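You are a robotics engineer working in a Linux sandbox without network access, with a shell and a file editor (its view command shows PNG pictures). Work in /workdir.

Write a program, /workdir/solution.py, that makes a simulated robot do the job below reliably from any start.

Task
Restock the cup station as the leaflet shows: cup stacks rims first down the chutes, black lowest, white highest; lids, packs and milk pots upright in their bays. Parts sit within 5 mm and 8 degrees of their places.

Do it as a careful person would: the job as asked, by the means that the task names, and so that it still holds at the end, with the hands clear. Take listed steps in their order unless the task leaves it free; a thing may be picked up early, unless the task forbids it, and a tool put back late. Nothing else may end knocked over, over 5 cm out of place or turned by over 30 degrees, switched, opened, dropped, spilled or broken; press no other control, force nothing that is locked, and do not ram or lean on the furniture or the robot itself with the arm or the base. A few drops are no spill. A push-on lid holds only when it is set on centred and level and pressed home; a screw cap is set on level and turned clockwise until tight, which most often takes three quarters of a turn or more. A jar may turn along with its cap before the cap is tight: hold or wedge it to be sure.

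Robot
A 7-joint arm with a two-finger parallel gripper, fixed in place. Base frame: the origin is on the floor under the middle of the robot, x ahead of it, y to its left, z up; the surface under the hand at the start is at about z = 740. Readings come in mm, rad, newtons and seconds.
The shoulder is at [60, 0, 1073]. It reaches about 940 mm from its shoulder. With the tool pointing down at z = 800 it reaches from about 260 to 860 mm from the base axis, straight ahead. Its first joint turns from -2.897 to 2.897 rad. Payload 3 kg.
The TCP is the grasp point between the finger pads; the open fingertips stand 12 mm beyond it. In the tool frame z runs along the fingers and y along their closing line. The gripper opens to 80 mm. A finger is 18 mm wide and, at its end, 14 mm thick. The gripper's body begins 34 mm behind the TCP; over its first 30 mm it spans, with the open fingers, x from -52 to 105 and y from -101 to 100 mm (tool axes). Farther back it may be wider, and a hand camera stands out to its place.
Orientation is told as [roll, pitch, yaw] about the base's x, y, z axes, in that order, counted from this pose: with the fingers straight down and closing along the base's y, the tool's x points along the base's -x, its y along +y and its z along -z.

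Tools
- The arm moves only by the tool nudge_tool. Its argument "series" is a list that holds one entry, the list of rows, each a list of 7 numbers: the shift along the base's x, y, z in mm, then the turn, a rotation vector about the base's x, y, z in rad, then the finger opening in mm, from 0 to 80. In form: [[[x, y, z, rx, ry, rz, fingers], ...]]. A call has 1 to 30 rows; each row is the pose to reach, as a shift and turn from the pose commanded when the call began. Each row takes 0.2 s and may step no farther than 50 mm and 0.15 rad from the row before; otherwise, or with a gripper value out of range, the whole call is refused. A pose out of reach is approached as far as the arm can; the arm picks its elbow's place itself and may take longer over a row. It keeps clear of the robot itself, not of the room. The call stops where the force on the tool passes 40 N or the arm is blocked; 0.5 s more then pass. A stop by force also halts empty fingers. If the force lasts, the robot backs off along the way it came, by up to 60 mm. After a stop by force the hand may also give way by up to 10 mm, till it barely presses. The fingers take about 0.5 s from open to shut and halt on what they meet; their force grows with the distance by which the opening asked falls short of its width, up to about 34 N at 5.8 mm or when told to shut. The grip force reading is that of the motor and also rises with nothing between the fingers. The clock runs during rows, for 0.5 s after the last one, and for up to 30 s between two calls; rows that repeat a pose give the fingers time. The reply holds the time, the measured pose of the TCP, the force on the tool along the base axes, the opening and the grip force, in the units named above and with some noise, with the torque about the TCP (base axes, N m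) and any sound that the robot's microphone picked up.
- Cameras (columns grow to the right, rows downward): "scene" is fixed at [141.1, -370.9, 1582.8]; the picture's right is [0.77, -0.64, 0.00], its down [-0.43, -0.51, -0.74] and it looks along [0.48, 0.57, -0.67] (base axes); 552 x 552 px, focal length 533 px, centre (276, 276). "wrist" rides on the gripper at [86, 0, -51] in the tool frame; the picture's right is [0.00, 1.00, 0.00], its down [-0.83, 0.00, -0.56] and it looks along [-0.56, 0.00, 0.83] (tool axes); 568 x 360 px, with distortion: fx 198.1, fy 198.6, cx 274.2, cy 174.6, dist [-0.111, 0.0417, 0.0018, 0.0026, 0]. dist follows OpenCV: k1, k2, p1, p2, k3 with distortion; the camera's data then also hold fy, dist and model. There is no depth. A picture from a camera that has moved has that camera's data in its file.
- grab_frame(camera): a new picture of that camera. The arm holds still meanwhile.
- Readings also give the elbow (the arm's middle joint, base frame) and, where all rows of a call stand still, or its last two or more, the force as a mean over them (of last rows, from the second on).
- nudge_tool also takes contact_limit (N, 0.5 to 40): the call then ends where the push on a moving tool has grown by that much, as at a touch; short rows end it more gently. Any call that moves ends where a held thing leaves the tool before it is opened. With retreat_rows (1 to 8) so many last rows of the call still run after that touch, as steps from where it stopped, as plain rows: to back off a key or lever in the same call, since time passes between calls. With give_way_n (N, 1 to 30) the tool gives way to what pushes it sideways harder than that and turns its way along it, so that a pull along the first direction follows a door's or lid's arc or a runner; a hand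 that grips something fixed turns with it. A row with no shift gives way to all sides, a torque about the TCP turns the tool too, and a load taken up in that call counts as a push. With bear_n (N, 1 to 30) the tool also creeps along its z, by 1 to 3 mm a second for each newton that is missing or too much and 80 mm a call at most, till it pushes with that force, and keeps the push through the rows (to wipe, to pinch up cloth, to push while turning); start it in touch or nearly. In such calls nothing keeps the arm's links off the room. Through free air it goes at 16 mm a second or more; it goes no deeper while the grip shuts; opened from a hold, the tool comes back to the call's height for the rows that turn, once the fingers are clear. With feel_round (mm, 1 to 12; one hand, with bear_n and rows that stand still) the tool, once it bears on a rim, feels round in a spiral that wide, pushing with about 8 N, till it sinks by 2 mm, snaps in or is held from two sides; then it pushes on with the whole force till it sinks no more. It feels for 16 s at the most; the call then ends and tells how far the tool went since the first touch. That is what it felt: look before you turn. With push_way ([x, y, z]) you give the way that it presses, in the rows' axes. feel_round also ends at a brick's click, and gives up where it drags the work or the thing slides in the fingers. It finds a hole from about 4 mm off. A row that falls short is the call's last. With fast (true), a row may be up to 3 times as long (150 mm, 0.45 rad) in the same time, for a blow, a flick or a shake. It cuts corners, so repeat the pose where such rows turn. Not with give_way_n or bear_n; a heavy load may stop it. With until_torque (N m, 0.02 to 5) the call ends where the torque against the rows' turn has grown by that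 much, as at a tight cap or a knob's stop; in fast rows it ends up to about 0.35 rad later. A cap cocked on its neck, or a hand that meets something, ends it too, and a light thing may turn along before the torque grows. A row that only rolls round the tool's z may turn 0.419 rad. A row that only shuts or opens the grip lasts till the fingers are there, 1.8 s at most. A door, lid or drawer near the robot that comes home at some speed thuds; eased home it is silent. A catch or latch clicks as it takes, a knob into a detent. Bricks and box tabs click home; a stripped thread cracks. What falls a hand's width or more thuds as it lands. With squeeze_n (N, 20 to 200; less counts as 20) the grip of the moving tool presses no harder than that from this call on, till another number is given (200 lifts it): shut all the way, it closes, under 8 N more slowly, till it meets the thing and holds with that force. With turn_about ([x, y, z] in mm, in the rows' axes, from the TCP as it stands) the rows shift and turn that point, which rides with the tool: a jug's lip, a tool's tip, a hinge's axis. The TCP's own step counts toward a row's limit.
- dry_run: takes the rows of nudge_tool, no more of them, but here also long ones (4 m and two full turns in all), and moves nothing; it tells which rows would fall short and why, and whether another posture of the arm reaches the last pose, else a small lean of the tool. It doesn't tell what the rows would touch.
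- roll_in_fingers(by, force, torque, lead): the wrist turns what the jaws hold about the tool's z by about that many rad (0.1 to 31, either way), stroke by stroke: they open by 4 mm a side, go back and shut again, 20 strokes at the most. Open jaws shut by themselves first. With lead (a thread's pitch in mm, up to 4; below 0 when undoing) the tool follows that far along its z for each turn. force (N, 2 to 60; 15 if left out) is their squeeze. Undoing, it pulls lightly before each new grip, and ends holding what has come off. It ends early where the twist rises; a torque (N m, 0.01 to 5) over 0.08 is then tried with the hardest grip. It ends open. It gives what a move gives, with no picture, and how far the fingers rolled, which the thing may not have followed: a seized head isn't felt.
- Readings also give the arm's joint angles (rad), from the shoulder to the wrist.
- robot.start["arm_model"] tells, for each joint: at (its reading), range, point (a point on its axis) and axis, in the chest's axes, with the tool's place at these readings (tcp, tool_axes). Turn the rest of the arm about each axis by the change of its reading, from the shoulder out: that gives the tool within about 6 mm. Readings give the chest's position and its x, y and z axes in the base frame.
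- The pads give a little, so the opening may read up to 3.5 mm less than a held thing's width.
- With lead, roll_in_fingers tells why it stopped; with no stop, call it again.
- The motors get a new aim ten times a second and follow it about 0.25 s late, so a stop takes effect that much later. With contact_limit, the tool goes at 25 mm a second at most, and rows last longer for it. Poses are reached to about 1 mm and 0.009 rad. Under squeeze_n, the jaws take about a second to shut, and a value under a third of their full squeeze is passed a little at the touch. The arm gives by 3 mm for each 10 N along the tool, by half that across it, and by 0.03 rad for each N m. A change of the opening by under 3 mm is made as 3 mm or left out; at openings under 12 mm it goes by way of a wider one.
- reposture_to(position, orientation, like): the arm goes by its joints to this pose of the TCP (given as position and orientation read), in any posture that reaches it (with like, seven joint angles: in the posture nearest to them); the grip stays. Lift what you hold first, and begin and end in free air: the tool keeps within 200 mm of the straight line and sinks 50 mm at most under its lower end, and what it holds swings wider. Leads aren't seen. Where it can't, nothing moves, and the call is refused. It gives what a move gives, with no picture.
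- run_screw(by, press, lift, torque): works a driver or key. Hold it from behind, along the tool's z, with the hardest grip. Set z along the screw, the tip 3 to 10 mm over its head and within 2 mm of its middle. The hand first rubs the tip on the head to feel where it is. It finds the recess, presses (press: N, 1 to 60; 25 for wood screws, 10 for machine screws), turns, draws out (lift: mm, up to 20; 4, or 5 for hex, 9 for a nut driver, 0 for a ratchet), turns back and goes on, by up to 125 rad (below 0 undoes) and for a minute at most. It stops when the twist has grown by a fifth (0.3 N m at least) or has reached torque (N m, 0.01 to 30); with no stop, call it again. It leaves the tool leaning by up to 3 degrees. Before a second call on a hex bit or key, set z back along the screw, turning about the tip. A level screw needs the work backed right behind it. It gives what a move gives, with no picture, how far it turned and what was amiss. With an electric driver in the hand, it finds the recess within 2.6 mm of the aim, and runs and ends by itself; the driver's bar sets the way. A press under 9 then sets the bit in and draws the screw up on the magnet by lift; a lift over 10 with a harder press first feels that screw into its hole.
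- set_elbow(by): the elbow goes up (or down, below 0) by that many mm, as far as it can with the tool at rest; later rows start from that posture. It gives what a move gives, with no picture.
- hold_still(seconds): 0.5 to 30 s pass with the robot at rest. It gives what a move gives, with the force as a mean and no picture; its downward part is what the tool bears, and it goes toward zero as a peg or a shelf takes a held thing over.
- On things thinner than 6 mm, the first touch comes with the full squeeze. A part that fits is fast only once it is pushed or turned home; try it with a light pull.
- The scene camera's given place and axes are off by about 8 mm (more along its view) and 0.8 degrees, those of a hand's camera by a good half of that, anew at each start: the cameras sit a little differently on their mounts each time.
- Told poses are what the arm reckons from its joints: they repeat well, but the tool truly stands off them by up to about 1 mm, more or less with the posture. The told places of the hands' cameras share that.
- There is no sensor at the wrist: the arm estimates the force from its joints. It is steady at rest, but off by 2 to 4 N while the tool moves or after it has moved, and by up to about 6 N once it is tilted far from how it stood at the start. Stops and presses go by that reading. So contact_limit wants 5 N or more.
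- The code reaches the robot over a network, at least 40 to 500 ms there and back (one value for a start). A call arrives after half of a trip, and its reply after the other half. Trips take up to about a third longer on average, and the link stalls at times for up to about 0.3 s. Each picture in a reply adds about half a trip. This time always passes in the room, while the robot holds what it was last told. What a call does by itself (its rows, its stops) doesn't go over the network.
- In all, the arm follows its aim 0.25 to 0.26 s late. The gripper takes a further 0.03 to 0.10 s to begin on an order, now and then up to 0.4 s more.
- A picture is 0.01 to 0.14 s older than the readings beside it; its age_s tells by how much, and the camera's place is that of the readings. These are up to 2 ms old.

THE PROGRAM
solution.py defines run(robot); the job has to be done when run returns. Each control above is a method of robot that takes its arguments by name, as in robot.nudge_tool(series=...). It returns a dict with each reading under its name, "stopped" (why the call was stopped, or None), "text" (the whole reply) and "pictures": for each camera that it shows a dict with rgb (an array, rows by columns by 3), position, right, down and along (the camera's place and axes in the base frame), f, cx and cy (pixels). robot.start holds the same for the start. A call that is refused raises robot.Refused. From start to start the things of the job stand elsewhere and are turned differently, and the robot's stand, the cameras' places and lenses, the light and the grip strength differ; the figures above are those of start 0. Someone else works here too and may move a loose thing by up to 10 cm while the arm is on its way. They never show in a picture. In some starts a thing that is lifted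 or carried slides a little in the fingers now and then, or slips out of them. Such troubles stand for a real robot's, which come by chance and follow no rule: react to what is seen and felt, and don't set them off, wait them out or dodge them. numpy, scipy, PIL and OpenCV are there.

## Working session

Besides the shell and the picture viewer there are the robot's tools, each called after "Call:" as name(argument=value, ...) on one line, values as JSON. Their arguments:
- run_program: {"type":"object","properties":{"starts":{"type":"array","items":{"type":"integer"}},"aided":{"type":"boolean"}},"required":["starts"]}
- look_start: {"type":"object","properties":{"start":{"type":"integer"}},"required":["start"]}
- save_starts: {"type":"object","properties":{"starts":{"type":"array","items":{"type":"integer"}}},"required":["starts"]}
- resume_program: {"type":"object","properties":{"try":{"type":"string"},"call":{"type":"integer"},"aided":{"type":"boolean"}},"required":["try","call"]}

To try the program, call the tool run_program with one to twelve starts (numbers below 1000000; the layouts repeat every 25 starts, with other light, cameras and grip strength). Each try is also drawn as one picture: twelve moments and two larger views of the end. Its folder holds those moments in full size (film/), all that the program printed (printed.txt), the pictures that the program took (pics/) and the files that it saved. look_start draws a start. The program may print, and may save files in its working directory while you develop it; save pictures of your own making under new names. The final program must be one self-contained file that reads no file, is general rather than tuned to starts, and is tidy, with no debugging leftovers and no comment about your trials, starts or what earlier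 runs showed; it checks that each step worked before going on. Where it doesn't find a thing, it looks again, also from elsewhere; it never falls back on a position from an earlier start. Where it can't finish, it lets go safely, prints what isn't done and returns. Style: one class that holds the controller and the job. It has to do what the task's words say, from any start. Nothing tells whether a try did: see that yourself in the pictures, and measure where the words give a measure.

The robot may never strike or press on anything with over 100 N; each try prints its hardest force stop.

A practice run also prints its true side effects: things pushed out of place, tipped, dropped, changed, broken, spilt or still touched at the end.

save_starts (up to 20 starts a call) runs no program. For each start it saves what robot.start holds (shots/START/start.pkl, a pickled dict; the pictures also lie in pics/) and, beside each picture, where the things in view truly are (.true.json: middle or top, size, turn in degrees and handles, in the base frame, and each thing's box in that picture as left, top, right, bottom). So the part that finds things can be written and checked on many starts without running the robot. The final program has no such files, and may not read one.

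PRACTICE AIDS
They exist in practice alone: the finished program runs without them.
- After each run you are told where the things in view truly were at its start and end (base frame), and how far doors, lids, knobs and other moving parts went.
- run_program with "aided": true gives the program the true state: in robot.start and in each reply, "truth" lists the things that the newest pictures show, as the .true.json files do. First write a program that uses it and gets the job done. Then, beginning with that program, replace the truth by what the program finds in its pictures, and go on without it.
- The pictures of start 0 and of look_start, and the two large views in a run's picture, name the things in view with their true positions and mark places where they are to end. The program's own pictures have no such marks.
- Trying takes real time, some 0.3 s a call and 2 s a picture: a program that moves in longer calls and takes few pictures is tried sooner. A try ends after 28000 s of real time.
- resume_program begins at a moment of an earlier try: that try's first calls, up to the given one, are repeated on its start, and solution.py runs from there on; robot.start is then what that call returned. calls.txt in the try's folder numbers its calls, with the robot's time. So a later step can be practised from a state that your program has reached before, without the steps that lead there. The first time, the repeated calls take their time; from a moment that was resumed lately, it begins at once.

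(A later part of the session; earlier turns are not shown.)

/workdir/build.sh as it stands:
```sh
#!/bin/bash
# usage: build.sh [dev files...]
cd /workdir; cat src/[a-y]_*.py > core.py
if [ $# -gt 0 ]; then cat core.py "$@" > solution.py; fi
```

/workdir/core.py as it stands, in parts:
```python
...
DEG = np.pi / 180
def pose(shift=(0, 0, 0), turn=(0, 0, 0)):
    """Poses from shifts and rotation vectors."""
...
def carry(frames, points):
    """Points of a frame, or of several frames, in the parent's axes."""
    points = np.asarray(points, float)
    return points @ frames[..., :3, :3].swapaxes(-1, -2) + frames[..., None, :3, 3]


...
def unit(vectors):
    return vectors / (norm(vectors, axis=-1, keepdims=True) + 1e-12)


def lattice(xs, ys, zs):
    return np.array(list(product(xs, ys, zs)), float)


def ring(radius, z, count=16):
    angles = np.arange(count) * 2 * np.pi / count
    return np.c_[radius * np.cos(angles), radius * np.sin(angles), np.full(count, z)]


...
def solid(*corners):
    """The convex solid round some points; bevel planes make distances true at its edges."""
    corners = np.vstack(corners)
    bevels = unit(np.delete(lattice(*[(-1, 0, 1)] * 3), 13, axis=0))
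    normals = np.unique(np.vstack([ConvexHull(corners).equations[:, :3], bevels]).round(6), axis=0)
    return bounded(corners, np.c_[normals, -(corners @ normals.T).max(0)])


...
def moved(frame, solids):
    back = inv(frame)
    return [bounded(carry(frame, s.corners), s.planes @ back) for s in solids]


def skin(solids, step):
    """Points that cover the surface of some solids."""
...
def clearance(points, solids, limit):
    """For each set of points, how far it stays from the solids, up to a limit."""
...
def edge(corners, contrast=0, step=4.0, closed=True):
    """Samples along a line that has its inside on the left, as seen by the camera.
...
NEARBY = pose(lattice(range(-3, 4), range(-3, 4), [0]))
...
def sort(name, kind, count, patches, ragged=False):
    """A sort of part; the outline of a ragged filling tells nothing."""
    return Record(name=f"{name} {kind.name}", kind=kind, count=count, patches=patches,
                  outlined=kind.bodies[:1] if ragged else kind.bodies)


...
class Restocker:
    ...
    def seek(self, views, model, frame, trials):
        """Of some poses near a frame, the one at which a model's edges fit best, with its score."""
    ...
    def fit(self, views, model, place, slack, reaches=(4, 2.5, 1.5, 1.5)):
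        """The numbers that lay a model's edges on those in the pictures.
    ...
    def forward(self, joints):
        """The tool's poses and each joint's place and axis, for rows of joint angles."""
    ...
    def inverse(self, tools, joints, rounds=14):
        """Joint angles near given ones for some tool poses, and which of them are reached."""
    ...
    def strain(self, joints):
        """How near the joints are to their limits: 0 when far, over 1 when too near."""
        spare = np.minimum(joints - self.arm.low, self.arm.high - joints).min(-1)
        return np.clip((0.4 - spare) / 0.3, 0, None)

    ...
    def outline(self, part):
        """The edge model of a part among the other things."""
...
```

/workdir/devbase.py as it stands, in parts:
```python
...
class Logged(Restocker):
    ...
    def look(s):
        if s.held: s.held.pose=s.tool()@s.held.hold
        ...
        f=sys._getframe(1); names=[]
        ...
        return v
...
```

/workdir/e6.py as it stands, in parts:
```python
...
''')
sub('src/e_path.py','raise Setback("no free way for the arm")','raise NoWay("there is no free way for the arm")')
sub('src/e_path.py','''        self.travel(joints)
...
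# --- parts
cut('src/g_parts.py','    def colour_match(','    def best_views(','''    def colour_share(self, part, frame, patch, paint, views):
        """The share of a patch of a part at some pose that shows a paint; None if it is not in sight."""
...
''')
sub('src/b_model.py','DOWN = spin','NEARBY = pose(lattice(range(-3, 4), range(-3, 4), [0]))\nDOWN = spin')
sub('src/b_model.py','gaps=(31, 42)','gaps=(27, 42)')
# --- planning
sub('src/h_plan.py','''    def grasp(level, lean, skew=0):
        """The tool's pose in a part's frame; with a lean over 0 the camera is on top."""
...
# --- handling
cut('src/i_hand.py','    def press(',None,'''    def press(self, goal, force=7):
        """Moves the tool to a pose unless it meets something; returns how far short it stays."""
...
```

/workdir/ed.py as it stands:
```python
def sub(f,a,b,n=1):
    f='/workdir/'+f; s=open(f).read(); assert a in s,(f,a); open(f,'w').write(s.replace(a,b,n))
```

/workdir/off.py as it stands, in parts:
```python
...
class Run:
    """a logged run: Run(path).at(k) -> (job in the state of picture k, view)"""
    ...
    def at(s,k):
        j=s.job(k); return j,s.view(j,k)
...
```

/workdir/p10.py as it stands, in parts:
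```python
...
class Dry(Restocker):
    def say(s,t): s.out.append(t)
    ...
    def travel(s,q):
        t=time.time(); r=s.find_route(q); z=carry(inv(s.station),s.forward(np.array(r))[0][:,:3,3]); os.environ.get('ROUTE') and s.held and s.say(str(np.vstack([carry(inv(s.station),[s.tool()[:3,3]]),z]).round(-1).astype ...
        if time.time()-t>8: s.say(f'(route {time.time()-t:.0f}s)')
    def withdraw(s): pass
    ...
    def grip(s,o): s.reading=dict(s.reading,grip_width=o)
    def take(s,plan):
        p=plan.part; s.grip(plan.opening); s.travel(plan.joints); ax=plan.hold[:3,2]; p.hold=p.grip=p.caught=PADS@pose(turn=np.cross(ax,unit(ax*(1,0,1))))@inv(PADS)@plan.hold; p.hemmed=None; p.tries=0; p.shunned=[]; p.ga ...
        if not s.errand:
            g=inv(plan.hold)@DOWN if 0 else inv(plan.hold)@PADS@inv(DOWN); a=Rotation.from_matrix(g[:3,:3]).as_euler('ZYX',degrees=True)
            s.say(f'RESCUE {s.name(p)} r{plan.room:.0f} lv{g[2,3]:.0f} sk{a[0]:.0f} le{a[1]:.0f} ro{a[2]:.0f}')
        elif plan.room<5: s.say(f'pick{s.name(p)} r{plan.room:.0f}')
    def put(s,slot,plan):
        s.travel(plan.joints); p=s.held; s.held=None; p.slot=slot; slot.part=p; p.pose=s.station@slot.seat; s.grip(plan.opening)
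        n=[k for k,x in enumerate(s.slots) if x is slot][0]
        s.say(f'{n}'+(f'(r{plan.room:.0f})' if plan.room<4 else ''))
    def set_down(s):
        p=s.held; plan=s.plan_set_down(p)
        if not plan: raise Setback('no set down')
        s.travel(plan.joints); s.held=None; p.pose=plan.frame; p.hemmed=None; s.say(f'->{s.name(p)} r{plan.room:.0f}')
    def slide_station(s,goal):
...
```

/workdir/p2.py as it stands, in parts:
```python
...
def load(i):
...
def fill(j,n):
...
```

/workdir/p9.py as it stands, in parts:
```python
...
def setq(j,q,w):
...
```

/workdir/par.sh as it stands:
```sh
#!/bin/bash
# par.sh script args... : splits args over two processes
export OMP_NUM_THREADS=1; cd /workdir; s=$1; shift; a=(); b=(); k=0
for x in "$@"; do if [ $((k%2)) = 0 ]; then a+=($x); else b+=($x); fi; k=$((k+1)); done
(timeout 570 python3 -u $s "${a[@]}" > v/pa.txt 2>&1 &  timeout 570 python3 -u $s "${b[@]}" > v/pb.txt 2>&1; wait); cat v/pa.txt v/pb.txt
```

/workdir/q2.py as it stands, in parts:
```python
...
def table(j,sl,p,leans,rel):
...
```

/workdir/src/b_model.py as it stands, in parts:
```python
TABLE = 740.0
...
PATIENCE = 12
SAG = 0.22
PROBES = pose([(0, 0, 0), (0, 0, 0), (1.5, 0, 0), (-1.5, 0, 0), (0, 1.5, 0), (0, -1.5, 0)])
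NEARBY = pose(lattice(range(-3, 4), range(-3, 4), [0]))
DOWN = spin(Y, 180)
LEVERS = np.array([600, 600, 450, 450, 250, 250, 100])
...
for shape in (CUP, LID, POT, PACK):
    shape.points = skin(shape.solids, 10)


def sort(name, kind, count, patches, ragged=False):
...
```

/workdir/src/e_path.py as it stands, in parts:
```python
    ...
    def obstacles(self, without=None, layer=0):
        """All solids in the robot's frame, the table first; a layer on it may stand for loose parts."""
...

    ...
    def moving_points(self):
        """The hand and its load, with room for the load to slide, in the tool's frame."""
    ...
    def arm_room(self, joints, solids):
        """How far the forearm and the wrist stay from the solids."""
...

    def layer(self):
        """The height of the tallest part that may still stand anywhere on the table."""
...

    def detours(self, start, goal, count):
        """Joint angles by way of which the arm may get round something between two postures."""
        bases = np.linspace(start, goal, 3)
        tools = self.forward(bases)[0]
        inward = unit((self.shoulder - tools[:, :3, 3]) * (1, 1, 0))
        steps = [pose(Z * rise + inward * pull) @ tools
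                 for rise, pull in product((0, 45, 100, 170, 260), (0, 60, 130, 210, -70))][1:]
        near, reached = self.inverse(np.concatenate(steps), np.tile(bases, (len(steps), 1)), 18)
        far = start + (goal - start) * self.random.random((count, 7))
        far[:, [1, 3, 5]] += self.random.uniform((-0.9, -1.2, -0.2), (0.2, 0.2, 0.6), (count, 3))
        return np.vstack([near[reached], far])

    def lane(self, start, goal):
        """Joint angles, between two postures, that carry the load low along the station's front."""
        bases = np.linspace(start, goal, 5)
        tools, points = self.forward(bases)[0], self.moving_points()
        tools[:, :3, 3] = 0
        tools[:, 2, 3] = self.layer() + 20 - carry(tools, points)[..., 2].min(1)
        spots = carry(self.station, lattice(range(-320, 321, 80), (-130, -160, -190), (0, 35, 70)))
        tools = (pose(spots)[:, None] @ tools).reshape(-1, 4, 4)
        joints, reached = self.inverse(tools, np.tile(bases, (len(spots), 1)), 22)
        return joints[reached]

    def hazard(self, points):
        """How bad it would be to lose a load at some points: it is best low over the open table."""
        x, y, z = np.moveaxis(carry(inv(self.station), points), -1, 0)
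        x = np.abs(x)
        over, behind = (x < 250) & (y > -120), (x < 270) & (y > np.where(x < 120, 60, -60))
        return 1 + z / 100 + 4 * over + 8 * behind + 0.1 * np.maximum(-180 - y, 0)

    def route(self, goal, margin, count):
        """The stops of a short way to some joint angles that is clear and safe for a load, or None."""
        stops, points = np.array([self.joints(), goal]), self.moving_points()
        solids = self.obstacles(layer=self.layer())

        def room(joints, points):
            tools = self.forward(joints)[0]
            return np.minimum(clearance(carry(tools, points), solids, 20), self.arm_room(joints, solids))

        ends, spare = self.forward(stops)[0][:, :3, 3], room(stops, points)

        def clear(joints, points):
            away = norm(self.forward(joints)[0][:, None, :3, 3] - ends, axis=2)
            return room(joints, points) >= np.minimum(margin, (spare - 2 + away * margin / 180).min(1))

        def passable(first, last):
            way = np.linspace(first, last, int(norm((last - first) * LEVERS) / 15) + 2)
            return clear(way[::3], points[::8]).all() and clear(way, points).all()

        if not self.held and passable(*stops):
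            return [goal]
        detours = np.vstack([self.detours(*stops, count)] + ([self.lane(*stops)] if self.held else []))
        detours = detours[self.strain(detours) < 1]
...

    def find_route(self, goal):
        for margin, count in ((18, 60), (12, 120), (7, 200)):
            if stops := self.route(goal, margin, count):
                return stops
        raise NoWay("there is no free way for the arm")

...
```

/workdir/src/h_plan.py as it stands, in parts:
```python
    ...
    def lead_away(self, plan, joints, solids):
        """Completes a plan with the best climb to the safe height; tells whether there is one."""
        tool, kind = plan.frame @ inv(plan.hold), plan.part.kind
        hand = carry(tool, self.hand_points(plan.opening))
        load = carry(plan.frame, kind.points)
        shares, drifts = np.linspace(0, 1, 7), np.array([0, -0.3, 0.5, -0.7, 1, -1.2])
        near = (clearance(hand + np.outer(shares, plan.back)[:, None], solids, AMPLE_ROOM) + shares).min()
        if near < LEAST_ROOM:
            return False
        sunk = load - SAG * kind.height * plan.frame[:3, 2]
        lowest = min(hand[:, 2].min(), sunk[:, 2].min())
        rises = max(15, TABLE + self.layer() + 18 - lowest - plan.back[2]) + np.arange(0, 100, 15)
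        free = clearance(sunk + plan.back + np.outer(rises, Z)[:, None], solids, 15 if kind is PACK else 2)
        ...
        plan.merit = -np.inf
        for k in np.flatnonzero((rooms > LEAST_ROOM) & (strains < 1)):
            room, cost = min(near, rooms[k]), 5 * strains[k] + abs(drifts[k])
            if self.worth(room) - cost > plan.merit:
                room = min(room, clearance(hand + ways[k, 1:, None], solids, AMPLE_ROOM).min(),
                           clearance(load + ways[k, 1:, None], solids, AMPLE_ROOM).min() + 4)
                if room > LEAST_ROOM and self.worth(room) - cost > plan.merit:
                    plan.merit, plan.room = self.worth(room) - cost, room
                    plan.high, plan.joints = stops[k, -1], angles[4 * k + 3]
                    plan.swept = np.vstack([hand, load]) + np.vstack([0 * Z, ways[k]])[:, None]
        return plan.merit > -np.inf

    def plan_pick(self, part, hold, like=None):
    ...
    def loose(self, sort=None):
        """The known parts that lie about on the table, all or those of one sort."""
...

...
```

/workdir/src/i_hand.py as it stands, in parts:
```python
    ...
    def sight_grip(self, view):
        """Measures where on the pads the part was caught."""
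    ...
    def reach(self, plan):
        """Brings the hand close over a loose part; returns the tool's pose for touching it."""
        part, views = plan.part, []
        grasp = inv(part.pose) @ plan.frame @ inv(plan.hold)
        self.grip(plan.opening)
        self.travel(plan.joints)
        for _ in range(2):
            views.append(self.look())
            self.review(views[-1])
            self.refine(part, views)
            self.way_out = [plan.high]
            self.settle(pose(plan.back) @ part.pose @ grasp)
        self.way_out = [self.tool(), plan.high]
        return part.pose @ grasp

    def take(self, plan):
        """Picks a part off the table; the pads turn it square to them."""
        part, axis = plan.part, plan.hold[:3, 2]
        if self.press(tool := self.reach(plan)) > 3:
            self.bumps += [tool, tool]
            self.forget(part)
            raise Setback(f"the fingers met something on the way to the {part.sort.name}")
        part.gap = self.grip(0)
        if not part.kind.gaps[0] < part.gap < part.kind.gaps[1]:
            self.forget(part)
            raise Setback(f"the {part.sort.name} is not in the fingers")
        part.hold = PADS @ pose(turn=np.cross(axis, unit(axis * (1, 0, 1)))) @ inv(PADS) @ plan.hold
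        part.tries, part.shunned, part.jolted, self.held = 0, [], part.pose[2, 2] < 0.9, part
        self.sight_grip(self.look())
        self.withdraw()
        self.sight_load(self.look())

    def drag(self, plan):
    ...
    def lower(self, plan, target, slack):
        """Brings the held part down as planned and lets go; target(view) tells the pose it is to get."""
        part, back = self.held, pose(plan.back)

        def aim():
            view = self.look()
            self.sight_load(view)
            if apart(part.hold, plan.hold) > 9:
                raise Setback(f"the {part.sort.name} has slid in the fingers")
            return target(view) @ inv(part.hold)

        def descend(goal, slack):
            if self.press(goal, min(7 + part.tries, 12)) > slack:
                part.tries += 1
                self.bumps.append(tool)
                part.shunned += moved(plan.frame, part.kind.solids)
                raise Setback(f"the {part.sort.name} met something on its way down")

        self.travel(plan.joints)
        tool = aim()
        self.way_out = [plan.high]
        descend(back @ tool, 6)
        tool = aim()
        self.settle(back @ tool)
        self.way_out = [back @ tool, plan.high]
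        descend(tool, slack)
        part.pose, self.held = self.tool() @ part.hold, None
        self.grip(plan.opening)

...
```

View /workdir/v/a.png

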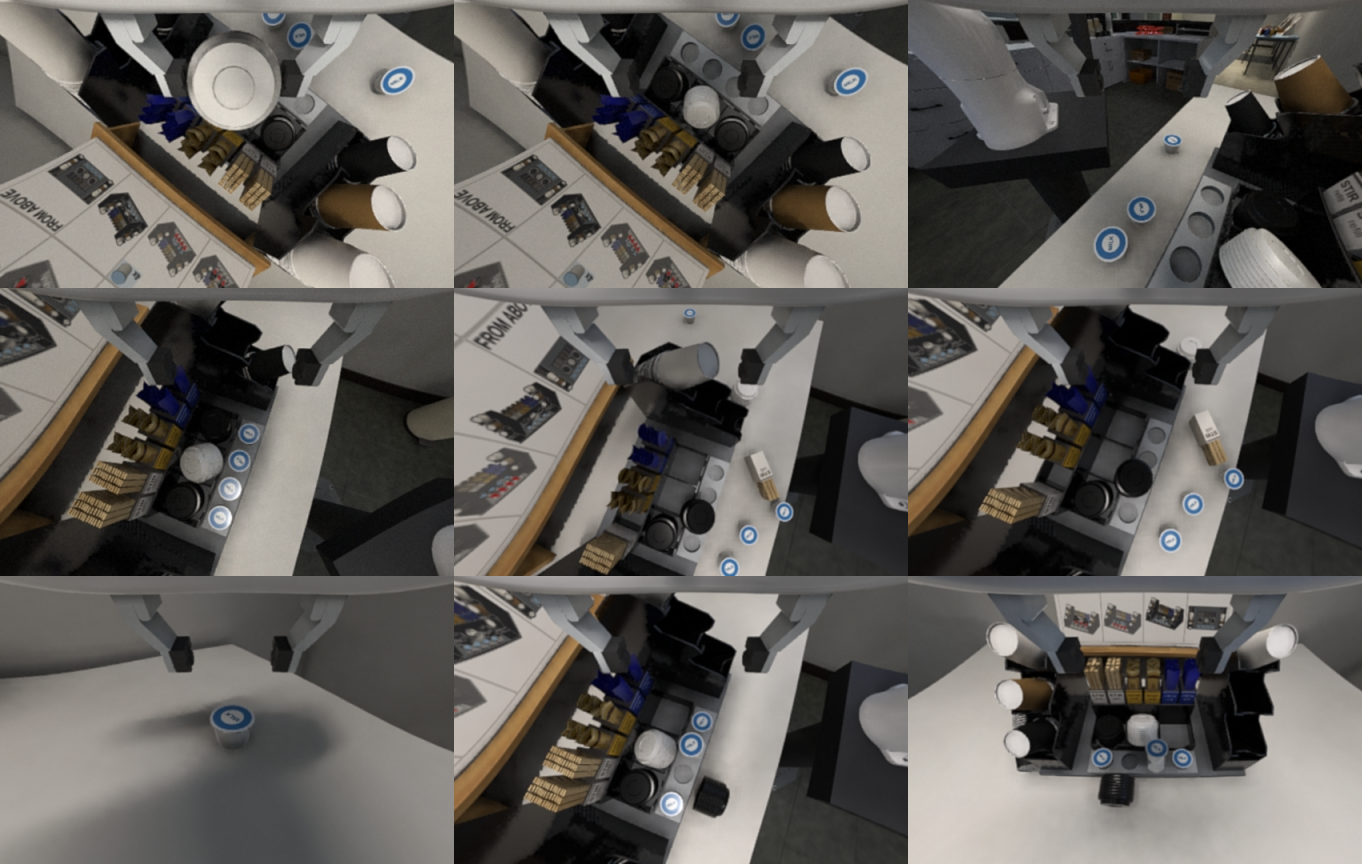

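```bash
cd /workdir; for r in 013_start7 013_start9 013_start6 015_start5 016_start29 012_start15; do f=runs/$r/notes.txt; [ -f $f ] || f=runs/$r/printed.txt; echo $r; grep -A7 "left the tool" $f | grep -e "left the" -e FOUND -e TAKE -e RESCUE | awk '/left the/{n=0} n++<2' | sed 's/  STOP.*\] \[/ slip [/; s/room.*level/lv/; s/q \[.*//' | cut -c1-130; done; awk '{print $2,$4}' runs/016_start29/calls.txt | sed -n 60,100p | tr '\n' ' '
```

```text
013_start7
[25]  slip [-284.  -69.  287.]
[28] FOUND 17 []
[180]  slip [240.  99. 292.]
[183] FOUND 18 []
013_start9
[31]  slip [-292.  -45.  293.]
[34] FOUND 18 []
[58]  slip [ 176. -125.  157.]
[61] FOUND 17 []
[169]  slip [406.  65. 245.]
[172] FOUND 18 [('black lid stack', [408.0, 11.0, 0.0], np.float64(0.75), np.float64(1.0))]
013_start6
[67]  slip [393. 111. 131.]
[70] FOUND 19 [('stirrer pack', [393.0, 114.0, 0.0], np.float64(0.61), np.float64(1.0))]
[225]  slip [316. -33.  93.]
[228] FOUND 18 [('black lid stack', [312.0, -45.0, 0.0], np.float64(0.87), np.float64(1.0))]
015_start5
[30]  slip [395. -85. 128.]
[33] FOUND 18 [('coffee pack', [399.0, -127.0, 0.0], 0.62, 1.0)]
[78]  slip [-269. -133.  164.]
[81] FOUND 19 [('brown cup stack', [-264.0, -131.0, 0.0], 0.78, 1.0)]
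[139]  slip [ 474. -176.  144.]
[142] FOUND 19 [('stirrer pack', [450.0, -114.0, 22.0], 0.57, 0.0)]
[202]  slip [ 364. -145.  147.]
[205] FOUND 19 [('coffee pack', [366.0, -145.0, 0.0], 1.04, 1.0)]
016_start29
[25]  slip [-276.  -70.  168.]
[28] FOUND 19 [('brown cup stack', [-296.0, -71.0, 0.0], 0.77, 1.0)]
[72]  slip [-339. -169.  202.]
[75] FOUND 19 [('sugar pack', [-325.0, -179.0, 14.0], 0.89, 0.0)]
[96]  slip [320.  68. 130.]
[99] FOUND 19 [('coffee pack', [323.0, 67.0, 0.0], 1.05, 1.0)]
[119]  slip [187. 114. 344.]
[122] FOUND 19 [('coffee pack', [167.0, 122.0, 14.0], 0.46, 0.0)]
012_start15
[24]   STOP stopped in row 8: the held thing left the tool; the commanded pose is  [0.9, 1.5, -1.0]
[28] TAKE white cup stack [-378.1  -83.5    0. ] room 12.0 
[37]   STOP stopped in row 4: the held thing left the tool; the commanded pose is  [0.8, 1.7, -2.3]
[41] TAKE brown cup stack [-351.4   84.8    0. ] room 12.0 
[50]   STOP stopped in row 4: the held thing left the tool; the commanded pose is  [0.8, 1.0, -0.2]
[54] TAKE stirrer pack [287.1  53.7   0. ] room 12.0 
[127]   STOP stopped in row 3: the held thing left the tool; the commanded pose is  [0.2, 1.0, -1.8]
[131] TAKE milk pot [-136.4 -238.1    0. ] room 12.0 
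109.9 nudge_tool 110.9 nudge_tool 111.9 nudge_tool 112.8 nudge_tool 118.2 nudge_tool 119.4 nudge_tool 121.0 nudge_tool 122.3 nudge_tool 122.4 grab_frame 124.1 nudge_tool 126.0 reposture_to 127.9 reposture_to 128.0 grab_frame 129.9 nudge_tool 131.0 nudge_tool 132.0 nudge_tool 132.9 nudge_tool 133.0 grab_frame 134.1 nudge_tool 135.1 nudge_tool 136.1 nudge_tool 137.2 nudge_tool 140.1 nudge_tool 141.9 nudge_tool 142.0 grab_frame 144.0 nudge_tool 145.2 nudge_tool 146.2 nudge_tool 148.0 nudge_tool 151.0 reposture_to 151.0 grab_frame 154.0 reposture_to 154.1 grab_frame 157.8 reposture_to 157.9 grab_frame 160.1 nudge_tool 161.6 reposture_to 161.7 grab_frame 163.6 nudge_tool 164.6 nudge_tool 165.6 nudge_tool 
```

```bash
cd /workdir; python3 - <<'E'
from ed import sub
import re
s=open('src/e_path.py').read()
a=s.index('    def lane(self'); b=s.index('    def find_route(')
s=s[:a]+'''    def lane(self, start, goal):
        """Joint angles, between two postures, that carry the load upright round the station's front."""
        bases, hold = np.linspace(start, goal, 4), self.held.hold
        loads = self.forward(bases)[0] @ hold
        axes = loads[:, :3, 2]
        upright = pose(turn=unit(np.cross(axes, Z)) * np.arccos(np.clip(axes[:, 2:], -1, 1))) @ loads
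        upright[:, :3, 3] = 0
        spots = np.vstack([lattice(range(-320, 321, 80), (-135, -175), [0]), lattice((-270, 270), (-70, 30), [0])])
        spots = np.vstack([carry(self.station, spots), ring(90, TABLE, 8) + loads[0, :3, 3] * (1, 1, 0)])
        heights = SAG * self.held.kind.height + np.array([22, 48, 70, 120, 165])
        spots = (spots[:, None] + np.outer(heights, Z)).reshape(-1, 3)
        tools = (pose(spots)[:, None] @ upright @ inv(hold)).reshape(-1, 4, 4)
        joints, reached = self.inverse(tools, np.tile(bases, (len(spots), 1)), 22)
        return joints[reached]

    def hazards(self, stops):
        """For the legs between all stops, their length weighed by how bad it would be to lose the load.

        It is safest upright and low over the open table, away from the table's edge.
        """
        loads, half = inv(self.station) @ self.forward(stops)[0] @ self.held.hold, self.held.kind.height / 2
        states = np.c_[carry(loads, [half * Z])[:, 0], np.arccos(np.clip(loads[:, 2, 2], -1, 1)) / DEG]
        legs, total = states[:, None] - states, 0
        for share in np.arange(0.05, 1, 0.1):
            x, y, z, tilt = np.moveaxis(states + share * legs, -1, 0)
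            x = np.abs(x)
            over, behind = (x < 240) & (y > -120), (x < 260) & (y > np.where(x < 120, 60, -40))
            total += (z - half) / 25 + np.minimum(tilt / 8, 3) + 4 * over + 8 * behind + np.maximum(-170 - y, 0) / 10
        return norm(legs, axis=2) * np.maximum(total / 10, 1)

    def route(self, goal, margin, count):
        """The stops of a short way to some joint angles that is clear and safe for a load, or None."""
        stops, points = np.array([self.joints(), goal]), self.moving_points()
        solids, doubts = self.obstacles(), self.doubts()

        def room(joints, points):
            cloud = carry(self.forward(joints)[0], points)
            return np.c_[np.minimum(clearance(cloud, solids, 20), self.arm_room(joints, solids)),
                         clearance(cloud, doubts, 20)]

        ends, spare = self.forward(stops)[0][:, :3, 3], room(stops, points)

        def clear(joints, points):
            away = norm(self.forward(joints)[0][:, None, :3, 3] - ends, axis=2)
            needed = (spare - (2, 10) + away[..., None] * margin / (180, 45)).min(1)
            return (room(joints, points) >= np.minimum(margin, needed)).all(1)

        def passable(first, last):
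            way = np.linspace(first, last, int(norm((last - first) * LEVERS) / 15) + 2)
            return clear(way[::3], points[::8]).all() and clear(way, points).all()

        if not self.held and passable(*stops):
            return [goal]
        detours = np.vstack([self.detours(*stops, count)] + ([self.lane(*stops)] if self.held else []))
        detours = detours[self.strain(detours) < 1]
        stops = np.vstack([stops, detours[clear(detours, points[::3])]])
        costs = norm((stops[:, None] - stops) * LEVERS, axis=2) + 80
        if self.held:
            costs += self.hazards(stops) + costs ** 2 / 600
        checked = set()
        while (before := dijkstra(costs, indices=1, return_predecessors=True)[1])[0] >= 0:
            chain = [0]
            while chain[-1] != 1:
                chain.append(before[chain[-1]])
            for leg in zip(chain, chain[1:]):
                if leg not in checked and not passable(*stops[list(leg)]):
                    costs[leg] = costs[leg[::-1]] = 0
                    break
                checked.add(leg)
            else:
                return list(stops[chain[1:]])
        return None

'''+s[b:]
open('src/e_path.py','w').write(s)
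sub('src/e_path.py','''    def detours(self''','''    def doubts(self):
        """Where loose parts may have been moved to unseen; the empty hand keeps over the whole table."""
        if not self.held:
            return self.obstacles(layer=self.layer())[:1]
        return [s for part in self.loose() if norm((part.pose - self.tool())[:2, 3]) > NEAR
                for s in moved(pose(part.pose[:3, 3]), [part.kind.range])]

    def detours(self''')
sub('src/b_model.py','''    shape.points = skin(shape.solids, 10)
''','''    shape.points = skin(shape.solids, 10)
    shape.range = solid(ring(125, 0), ring(125, shape.height))
''')
sub('src/b_model.py','''SAG = 0.22
''','''SAG = 0.22
NEAR = 230
''')
sub('src/g_parts.py','< 230\n','< NEAR\n')
sub('src/h_plan.py','''                    plan.high, plan.joints = stops[k, -1], angles[4 * k + 3]
''','''                    plan.high, plan.joints = stops[k, -1], angles[4 * k + 3]
                    low = clearance(np.vstack([hand, sunk]) + ways[k, ::2, None], solids, 10).argmax()
                    plan.low, plan.low_joints = stops[k, low], angles[4 * k + low]
''')
sub('src/h_plan.py','''"""Completes a plan with the best climb to the safe height; tells whether there is one."""''','''"""Completes a plan with the best climb to the safe height; tells whether there is one.

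        A load is only taken as far along it as it needs to come free.
        """''')
sub('src/i_hand.py','''        self.sight_grip(self.look())
        self.withdraw()
''','''        self.sight_grip(self.look())
        self.way_out[-1] = plan.low
        self.withdraw()
''')
sub('src/i_hand.py','''        self.travel(plan.joints)
        tool = aim()
        self.way_out = [plan.high]
''','''        self.travel(plan.low_joints)
        tool = aim()
        self.way_out = [plan.low]
''')
sub('src/i_hand.py','''        self.way_out = [back @ tool, plan.high]
        descend(tool, slack)
        part.pose, self.held = self.tool() @ part.hold, None
''','''        self.way_out = [back @ tool, plan.low]
        descend(tool, slack)
        part.pose, self.held, self.way_out[-1] = self.tool() @ part.hold, None, plan.high
''')
sub('p10.py',"s.grip(p.gap); s.held=p","s.grip(p.gap); s.held=p; setq(s,plan.low_joints,p.gap)")
sub('p10.py',"s.travel(plan.joints); p=s.held; s.held=None;","s.travel(plan.low_joints); setq(s,plan.joints,40); p=s.held; s.held=None;")
sub('p10.py',"s.travel(plan.joints); s.held=None; p.pose=plan.frame","s.travel(plan.low_joints); setq(s,plan.joints,p.gap+16); s.held=None; p.pose=plan.frame")
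s=open('p10.py').read()
a=s.index("z=carry(inv(s.station),s.forward(np.array(r))"); b=s.index("setq(s,q,s.reading['grip_width'])")
s=s[:a]+"os.environ.get('ROUTE') and s.held and s.say('>'.join('%d,%d,%d'%tuple(F[:3,3]/10)+(f'/{np.arccos(min(F[2,2],1))/DEG:.0f}' if F[2,2]<.99 else '') for F in inv(s.station)@s.forward(np.vstack([s.joints(),r]))[0]@s.held.hold)+f' {time.time()-t:.0f}s'); "+s[b:]
open('p10.py','w').write(s)
E
./build.sh devbase.py; ROUTE=1 ./par.sh p10.py 3 6
```

```text
3 192s -27,0,5>-27,-3,21/34>-23,-7,21/34>-17,-8,15/45 3s 0 -27,-8,5>-23,-13,14>-20,-6,22/30>-17,-4,19/45 4s 1 -42,-9,5>-33,-9,7>-27,-6,19>-24,-3,25/25>-17,0,23/45 4s 2 -28,19,5>-28,19,9>-24,14,22>-28,10,19>-27,2,19>-27,-7,7>-24,-17,7>-16,-17,7>0,-13,7>7,-13,14>17,-8,20/45>17,-8,15/45 4s 3 -40,10,5>-41,1,5>-27,-7,9>-24,-17,7>-16,-17,7>0,-13,7>7,-17,14>17,-4,19/45 3s 4 -32,9,5>-32,0,7>-24,-17,7>-16,-17,7>0,-13,7>7,-13,14>17,0,28/45>17,0,23/45 5s 5 33,8,5>33,8,15>26,-7,14>23,-17,14>7,-17,9>0,-13,9>-5,-1,11>-8,3,11 19s (route 19s) 6 36,-7,5>34,-12,9>30,-13,9>16,-17,14>8,-13,9>1,-9,11>-4,2,11 19s (route 19s) 7 29,0,5>28,-5,9>24,-13,9>20,-19,12/13>7,-13,14>8,3,11 7s 8 RESCUE coP[257,107] r12 lv74 sk-110 le-25 ro0 25,10,5>43,12,5 0s ->coP[440,120] r12 44,11,5>43,3,9>37,-7,15>23,-13,9>16,-17,9>0,-13,9>4,6,14 21s (route 21s) 9 48,-1,5>42,-7,4>31,-13,9>23,-14,17>16,-17,14>8,-13,9>4,-9,11>-1,2,11 41s (route 41s) 10 35,0,5>29,-5,9>23,-13,14>20,-15,16>6,-8,19>1,3,19 21s (route 21s) 11 40,-18,5>31,-17,5>23,-17,13>15,-17,13>8,-13,13>0,-13,8>-7,-2,8/11 9s (route 9s) 12 18,-18,5>7,-13,5>7,-2,8/16 0s 13 28,-9,5>28,-9,9>23,-17,13>15,-17,13>8,-17,13>0,-2,9 14s (route 14s) 14 -23,-19,5>-11,-17,5>-7,-8,5 0s 15 -9,-16,5>0,-13,5>7,-8,4 0s 16 -2,-18,5>-1,-9,5>-2,-8,4 0s 17 6,-21,5>0,-15,5>2,-8,4 0s 18
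6 132s -31,29,5>-31,20,19>-26,3,19>-27,-6,19>-24,-13,19>-16,-17,14>-17,-8,15/45 5s 0 -35,10,5>-32,5,22>-27,-7,19>-24,-13,19>-16,-11,20/24>-17,-4,19/45 6s 1 -41,-7,5>-26,-6,19>-26,-4,25/25>-17,0,23/45 12s (route 12s) 2 -26,12,5>-32,6,19>-27,-6,19>-24,-17,7>-16,-17,7>0,-13,7>7,-13,7>16,-17,14>17,-8,15/45 7s 3 -27,1,5>-27,-6,7>-24,-17,7>-16,-17,7>0,-13,7>8,-13,9>14,-9,19/45>17,-4,19/45 7s 4 -39,2,5>-35,-2,5>-24,-17,7>-16,-17,7>0,-13,7>8,-13,14>17,0,28/45>17,0,23/45 26s (route 26s) 5 48,-6,5>39,-6,4>32,-13,9>15,-17,9>0,-13,6>-7,-2,11>-8,3,11 11s (route 11s) 6 39,11,5>32,4,9>26,-6,9>24,-17,9>15,-17,9>7,-13,6>-5,3,19 8s 7 0,15,13>8,3,11 0s 8 RESCUE coP[220,150] r6 lv90 sk30 le-12 ro0 21,13,9>30,13,4>27,7,9>27,-6,14>24,-17,9>16,-17,9>0,-13,6>-7,-17,6>-16,-17,6>-32,-13,6>-33,-13,5 5s ->coP[-340,-132] r12 -34,-13,5>-15,-17,6>-7,-13,6>5,3,19 3s 9 RESCUE suP[323,269] r12 lv74 sk-100 le45 ro0 32,26,5>34,12,5 0s ->suP[340,120] r12 33,12,5>34,3,9>26,-6,9>24,-13,9>15,-17,9>0,-13,9>-1,3,19 6s 10 RESCUE suP[256,266] r7 lv74 sk-10 le-25 ro-22 26,28,14/19>33,12,5 0s ->suP[340,120] r12 33,12,5>34,3,9>31,-13,9>15,-17,9>7,-13,9>1,-2,19>1,3,19 9s (route 9s) 11 28,-16,5>16,-17,5>0,-13,5>-7,-2,8/16 0s 12 31,-2,5>31,-11,3>24,-17,5>16,-17,8>8,-13,8>7,-2,8/11 1s 13 39,-17,5>23,-17,8>15,-17,7>0,-13,5>0,-2,9 2s 14 0,-15,5>-7,-8,5 0s 15 7,-17,5>-1,-17,7>7,-8,7>7,-8,5 2s 16 18,-17,5>15,-17,7>0,-13,5>-2,-8,4 1s 17 -15,-19,5>-7,-17,2>2,-14,4>2,-8,4 1s 18
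```

```bash
cd /workdir; python3 - <<'E'
from ed import sub
sub('src/e_path.py','''            costs += self.hazards(stops) + costs ** 2 / 600
        checked = set()
''','''            costs += self.hazards(stops) + costs ** 2 / 1500 + 200
        places, checked = self.forward(stops)[0][:, :3, 3], set()
''')
sub('src/e_path.py','''                    costs[leg] = costs[leg[::-1]] = 0
''','''                    alike = np.outer(*(norm(places - places[end], axis=1) < 40 for end in leg))
                    costs[alike | alike.T] *= 1.04
                    costs[leg] = costs[leg[::-1]] = 0
''')
sub('p10.py',"os.environ.get('ROUTE') and s.held and","os.environ.get('ROUTE') and s.held and s.held.kind.name in os.environ['ROUTE'] and")
E
./build.sh devbase.py; ROUTE=pack ./par.sh p10.py 3 6
```

```text
3 152s 0 1 2 3 4 5 33,8,5>33,8,15>23,-13,18>8,-17,14>-8,3,11 13s (route 13s) 6 36,-7,5>24,-13,18>8,-17,14>-4,2,11 13s (route 13s) 7 29,0,5>24,-13,14>14,-16,16>8,3,11 5s 8 RESCUE coP[257,107] r12 lv74 sk-110 le-25 ro0 25,10,5>43,12,5 0s ->coP[440,120] r12 44,11,5>35,12,9>23,-13,14>16,-17,9>0,-13,14>4,6,14 29s (route 29s) 9 48,-1,5>42,-7,4>24,-13,18>8,-17,14>-1,2,11 24s (route 24s) 10 35,0,5>23,-13,14>20,-15,16>6,-8,19>1,3,19 10s (route 10s) 11 12 13 (route 11s) 14 15 16 17 18
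6 99s 0 1 2 (route 9s) 3 (route 9s) 4 (route 15s) 5 48,-6,5>24,-17,9>7,-17,6>-7,-2,11>-8,3,11 5s 6 39,11,5>31,-13,9>15,-17,9>7,-13,6>-5,3,19 3s 7 0,15,13>8,3,11 0s 8 RESCUE coP[220,150] r6 lv90 sk30 le-12 ro0 21,13,9>30,13,4>24,-17,14>16,-17,9>-7,-17,6>-30,-17,9>-33,-13,5 6s ->coP[-340,-132] r12 -34,-13,5>-15,-17,6>0,-13,6>5,3,19 1s 9 RESCUE suP[323,269] r12 lv74 sk-100 le45 ro0 32,26,5>34,12,5 0s ->suP[340,120] r12 33,12,5>24,-17,9>15,-17,9>0,-13,14>-1,3,19 6s 10 RESCUE suP[256,266] r7 lv74 sk-10 le-25 ro-22 26,28,14/19>33,12,5 0s ->suP[340,120] r12 33,12,5>34,3,9>24,-17,9>7,-17,14>1,3,19 7s 11 12 13 14 15 16 17 18
```

```bash
cd /workdir; cat > w5.py <<'E'
from p10 import *
import cProfile,pstats
j=load(3); j.__class__=Dry; j.out=[]; j.n=0; j.robot.Refused=KeyError
from p2 import fill
fill(j,6); 
pr=cProfile.Profile(); pr.enable()
for st in j.slots[6:10]: j.fill(st)
pr.disable(); print(j.out); pstats.Stats(pr).sort_stats('cumtime').print_stats(22)
E
OMP_NUM_THREADS=1 python3 w5.py | cut -c1-130 | grep -v '^$' | head -30
```

```text
['(route 16s)', '6', '(route 13s)', '7', '8', 'RESCUE coP[257,107] r12 lv74 sk-110 le-25 ro0', '->coP[440,120] r12', '(route 32s)'
         19467843 function calls (19461259 primitive calls) in 67.171 seconds
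   Ordered by: cumulative time
   List reduced from 332 to 22 due to restriction <22>
   ncalls  tottime  percall  cumtime  percall filename:lineno(function)
        4    0.000    0.000   67.171   16.793 /workdir/core.py:1804(fill)
       10    0.000    0.000   67.171    6.717 /workdir/core.py:1787(advance)
        5    0.000    0.000   64.956   12.991 /workdir/core.py:1770(deliver)
       10    0.000    0.000   64.954    6.495 /workdir/p10.py:8(travel)
       10    0.001    0.000   64.948    6.495 /workdir/core.py:796(find_route)
       10    9.367    0.937   64.947    6.495 /workdir/core.py:751(route)
        4    0.000    0.000   64.581   16.145 /workdir/p10.py:20(put)
     7016    0.228    0.000   27.434    0.004 /workdir/core.py:768(passable)
     8499    0.336    0.000   26.634    0.003 /workdir/core.py:763(clear)
     8509    0.160    0.000   25.022    0.003 /workdir/core.py:756(room)
    26170   13.063    0.000   22.313    0.001 /workdir/core.py:110(clearance)
     8607    0.466    0.000    8.697    0.001 /workdir/core.py:690(arm_room)
  1231884    3.598    0.000    3.598    0.000 {method 'reduce' of 'numpy.ufunc' objects}
    28326    2.578    0.000    2.769    0.000 /workdir/core.py:558(forward)
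     6467    2.700    0.000    2.700    0.000 {method 'compress' of 'numpy.ndarray' objects}
```

```bash
cd /workdir; sed -i 's/\*= 1.04/*= 1.15/' src/e_path.py; ./build.sh devbase.py;  ROUTE=pack ./par.sh p10.py 3 6
```

```text
3 87s 0 1 2 3 4 5 33,8,5>33,8,15>23,-13,18>7,-17,14>-8,3,11 7s 6 36,-7,5>24,-13,18>8,-17,14>-4,2,11 6s 7 29,0,5>24,-13,18>16,-17,14>8,3,11 2s 8 RESCUE coP[257,107] r12 lv74 sk-110 le-25 ro0 25,10,5>43,12,5 0s ->coP[440,120] r12 44,11,5>43,3,14>39,0,15>31,-13,9>16,-17,9>0,-13,14>4,6,14 15s (route 15s) 9 48,-1,5>42,-7,4>24,-13,18>8,-17,14>-1,2,11 11s (route 11s) 10 35,0,5>23,-13,14>20,-15,16>6,-8,19>1,3,19 5s 11 12 13 14 15 16 17 18
6 74s 0 1 2 3 (route 8s) 4 (route 8s) 5 48,-6,5>24,-17,9>8,-17,6>-7,-2,11>-8,3,11 3s 6 39,11,5>31,-13,9>15,-17,9>7,-13,6>-5,3,19 2s 7 0,15,13>8,3,11 0s 8 RESCUE coP[220,150] r6 lv90 sk30 le-12 ro0 21,13,9>30,13,4>24,-17,14>7,-17,6>-16,-17,14>-33,-13,5 4s ->coP[-340,-132] r12 -34,-13,5>-15,-17,6>0,-13,6>5,3,19 1s 9 RESCUE suP[323,269] r12 lv74 sk-100 le45 ro0 32,26,5>34,12,5 0s ->suP[340,120] r12 33,12,5>24,-17,14>8,-13,18>-1,3,19 4s 10 RESCUE suP[256,266] r7 lv74 sk-10 le-25 ro-22 26,28,14/19>33,12,5 0s ->suP[340,120] r12 33,12,5>24,-13,18>16,-13,18>11,-9,18>1,3,19 4s 11 12 13 14 15 16 17 18
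```

```bash
cd /workdir; cat > w6.py <<'E'
from off import *
import re
def check(j,part,v):
    model=j.outline(part); sc,fr=j.seek([v],model,part.pose,part.pose@NEARBY)
    mid=pose(Z*part.kind.height/2)
    place=lambda n: fr@mid@pose(n[:3],n[3:])@inv(mid)
    n0,q0=j.fit([v],model,place,(1,1,.3,.02,.02,.02),(2,1.5)); 
    n,q=j.fit([v],model,place,(4,4,4,.2,.2,.1),(5,4,3,2,1.5))
    D=inv(part.pose@mid)@place(n)@mid
    return sc,q0,q,norm(D[:3,3]),np.arccos(min(1,D[2,2]))/DEG,len(model(v,fr))
for name in sys.argv[1:]:
    r=Run(name); rows={}
    for k,e in enumerate(r.log):
        if e['tag'].startswith('confirm put'):
            j,v=r.at(k); part=j.parts[-1]; rows.setdefault(part.sort.name.replace('brown ','').replace('stirrer ','').replace('sugar ','').replace('coffee ','').replace('white cup','cup'),[]).append((k,*check(j,part,v)))
    for n,R in rows.items():
        R=np.array(R)
        if 'lid' in n: print(name,n,*['[%d sc%.2f q0%.2f q%.2f d%.0f a%.0f]'%tuple(x[:6]) for x in R])
        else: print(name,n,'min sc %.2f q0 %.2f q %.2f'%tuple(R[:,1:4].min(0)),'max gain %.2f d %.0f a %.0f'%((R[:,3]-R[:,2]).max(),*R[:,4:6].max(0)))
E
./par.sh w6.py 017_start31 017_start28 016_start32 016_start34 016_start29 015_start5
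```

```text
017_start31 black cup stack min sc 0.94 q0 0.59 q 0.70 max gain 0.16 d 7 a 3
017_start31 cup stack min sc 0.78 q0 0.28 q 0.60 max gain 0.49 d 9 a 4
017_start31 pack min sc 0.58 q0 0.51 q 0.63 max gain 0.17 d 4 a 7
017_start31 black lid stack [296 sc0.40 q00.15 q0.22 d2 a5] [303 sc0.28 q00.15 q0.18 d0 a6]
017_start31 white lid stack [360 sc0.56 q00.21 q0.36 d3 a20]
017_start31 milk pot min sc 0.91 q0 0.89 q 0.62 max gain -0.03 d 4 a 10
016_start32 black cup stack min sc 0.95 q0 0.62 q 0.65 max gain 0.03 d 8 a 2
016_start32 cup stack min sc 0.88 q0 0.45 q 0.61 max gain 0.30 d 7 a 4
016_start32 pack min sc 0.57 q0 0.61 q 0.49 max gain 0.07 d 4 a 10
016_start32 black lid stack [132 sc0.30 q00.19 q0.22 d3 a6] [140 sc0.60 q00.32 q0.62 d7 a7]
016_start32 white lid stack [148 sc0.70 q00.54 q0.58 d3 a1]
016_start32 milk pot min sc 0.86 q0 0.79 q 0.72 max gain 0.04 d 7 a 13
016_start29 black cup stack min sc 0.92 q0 0.53 q 0.70 max gain 0.17 d 8 a 6
016_start29 cup stack min sc 0.81 q0 0.48 q 0.53 max gain 0.19 d 7 a 4
016_start29 pack min sc 0.52 q0 0.47 q 0.72 max gain 0.26 d 6 a 8
016_start29 black lid stack [164 sc0.47 q00.25 q0.34 d5 a2] [171 sc0.65 q00.59 q0.66 d8 a12]
016_start29 white lid stack [178 sc0.73 q00.56 q0.59 d3 a3]
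016_start29 milk pot min sc 0.83 q0 0.62 q 0.62 max gain 0.07 d 3 a 8
017_start28 black cup stack min sc 0.93 q0 0.57 q 0.74 max gain 0.16 d 7 a 3
017_start28 cup stack min sc 0.81 q0 0.43 q 0.59 max gain 0.27 d 9 a 7
017_start28 pack min sc 0.53 q0 0.54 q 0.43 max gain 0.13 d 6 a 11
017_start28 black lid stack [602 sc0.37 q00.19 q0.21 d1 a6]
017_start28 white lid stack [638 sc0.39 q00.23 q0.29 d5 a8]
017_start28 milk pot min sc 0.38 q0 0.21 q 0.27 max gain 0.06 d 5 a 10
016_start34 black cup stack min sc 0.86 q0 0.47 q 0.65 max gain 0.23 d 9 a 4
016_start34 cup stack min sc 0.86 q0 0.38 q 0.63 max gain 0.32 d 9 a 2
016_start34 pack min sc 0.51 q0 0.40 q 0.67 max gain 0.52 d 6 a 6
016_start34 black lid stack [154 sc0.32 q00.18 q0.29 d5 a1] [162 sc0.67 q00.40 q0.63 d7 a5]
016_start34 white lid stack [174 sc0.76 q00.60 q0.65 d2 a1]
016_start34 milk pot min sc 0.91 q0 0.75 q 0.68 max gain -0.02 d 5 a 12
015_start5 black cup stack min sc 0.92 q0 0.40 q 0.70 max gain 0.31 d 8 a 3
015_start5 cup stack min sc 0.82 q0 0.30 q 0.45 max gain 0.40 d 7 a 4
015_start5 pack min sc 0.43 q0 0.20 q 0.39 max gain 0.19 d 4 a 8
015_start5 black lid stack [232 sc0.31 q00.19 q0.22 d4 a6] [240 sc0.57 q00.36 q0.63 d7 a5]
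015_start5 white lid stack [248 sc0.73 q00.61 q0.58 d2 a1]
015_start5 milk pot min sc 0.86 q0 0.66 q 0.68 max gain 0.01 d 6 a 13
```

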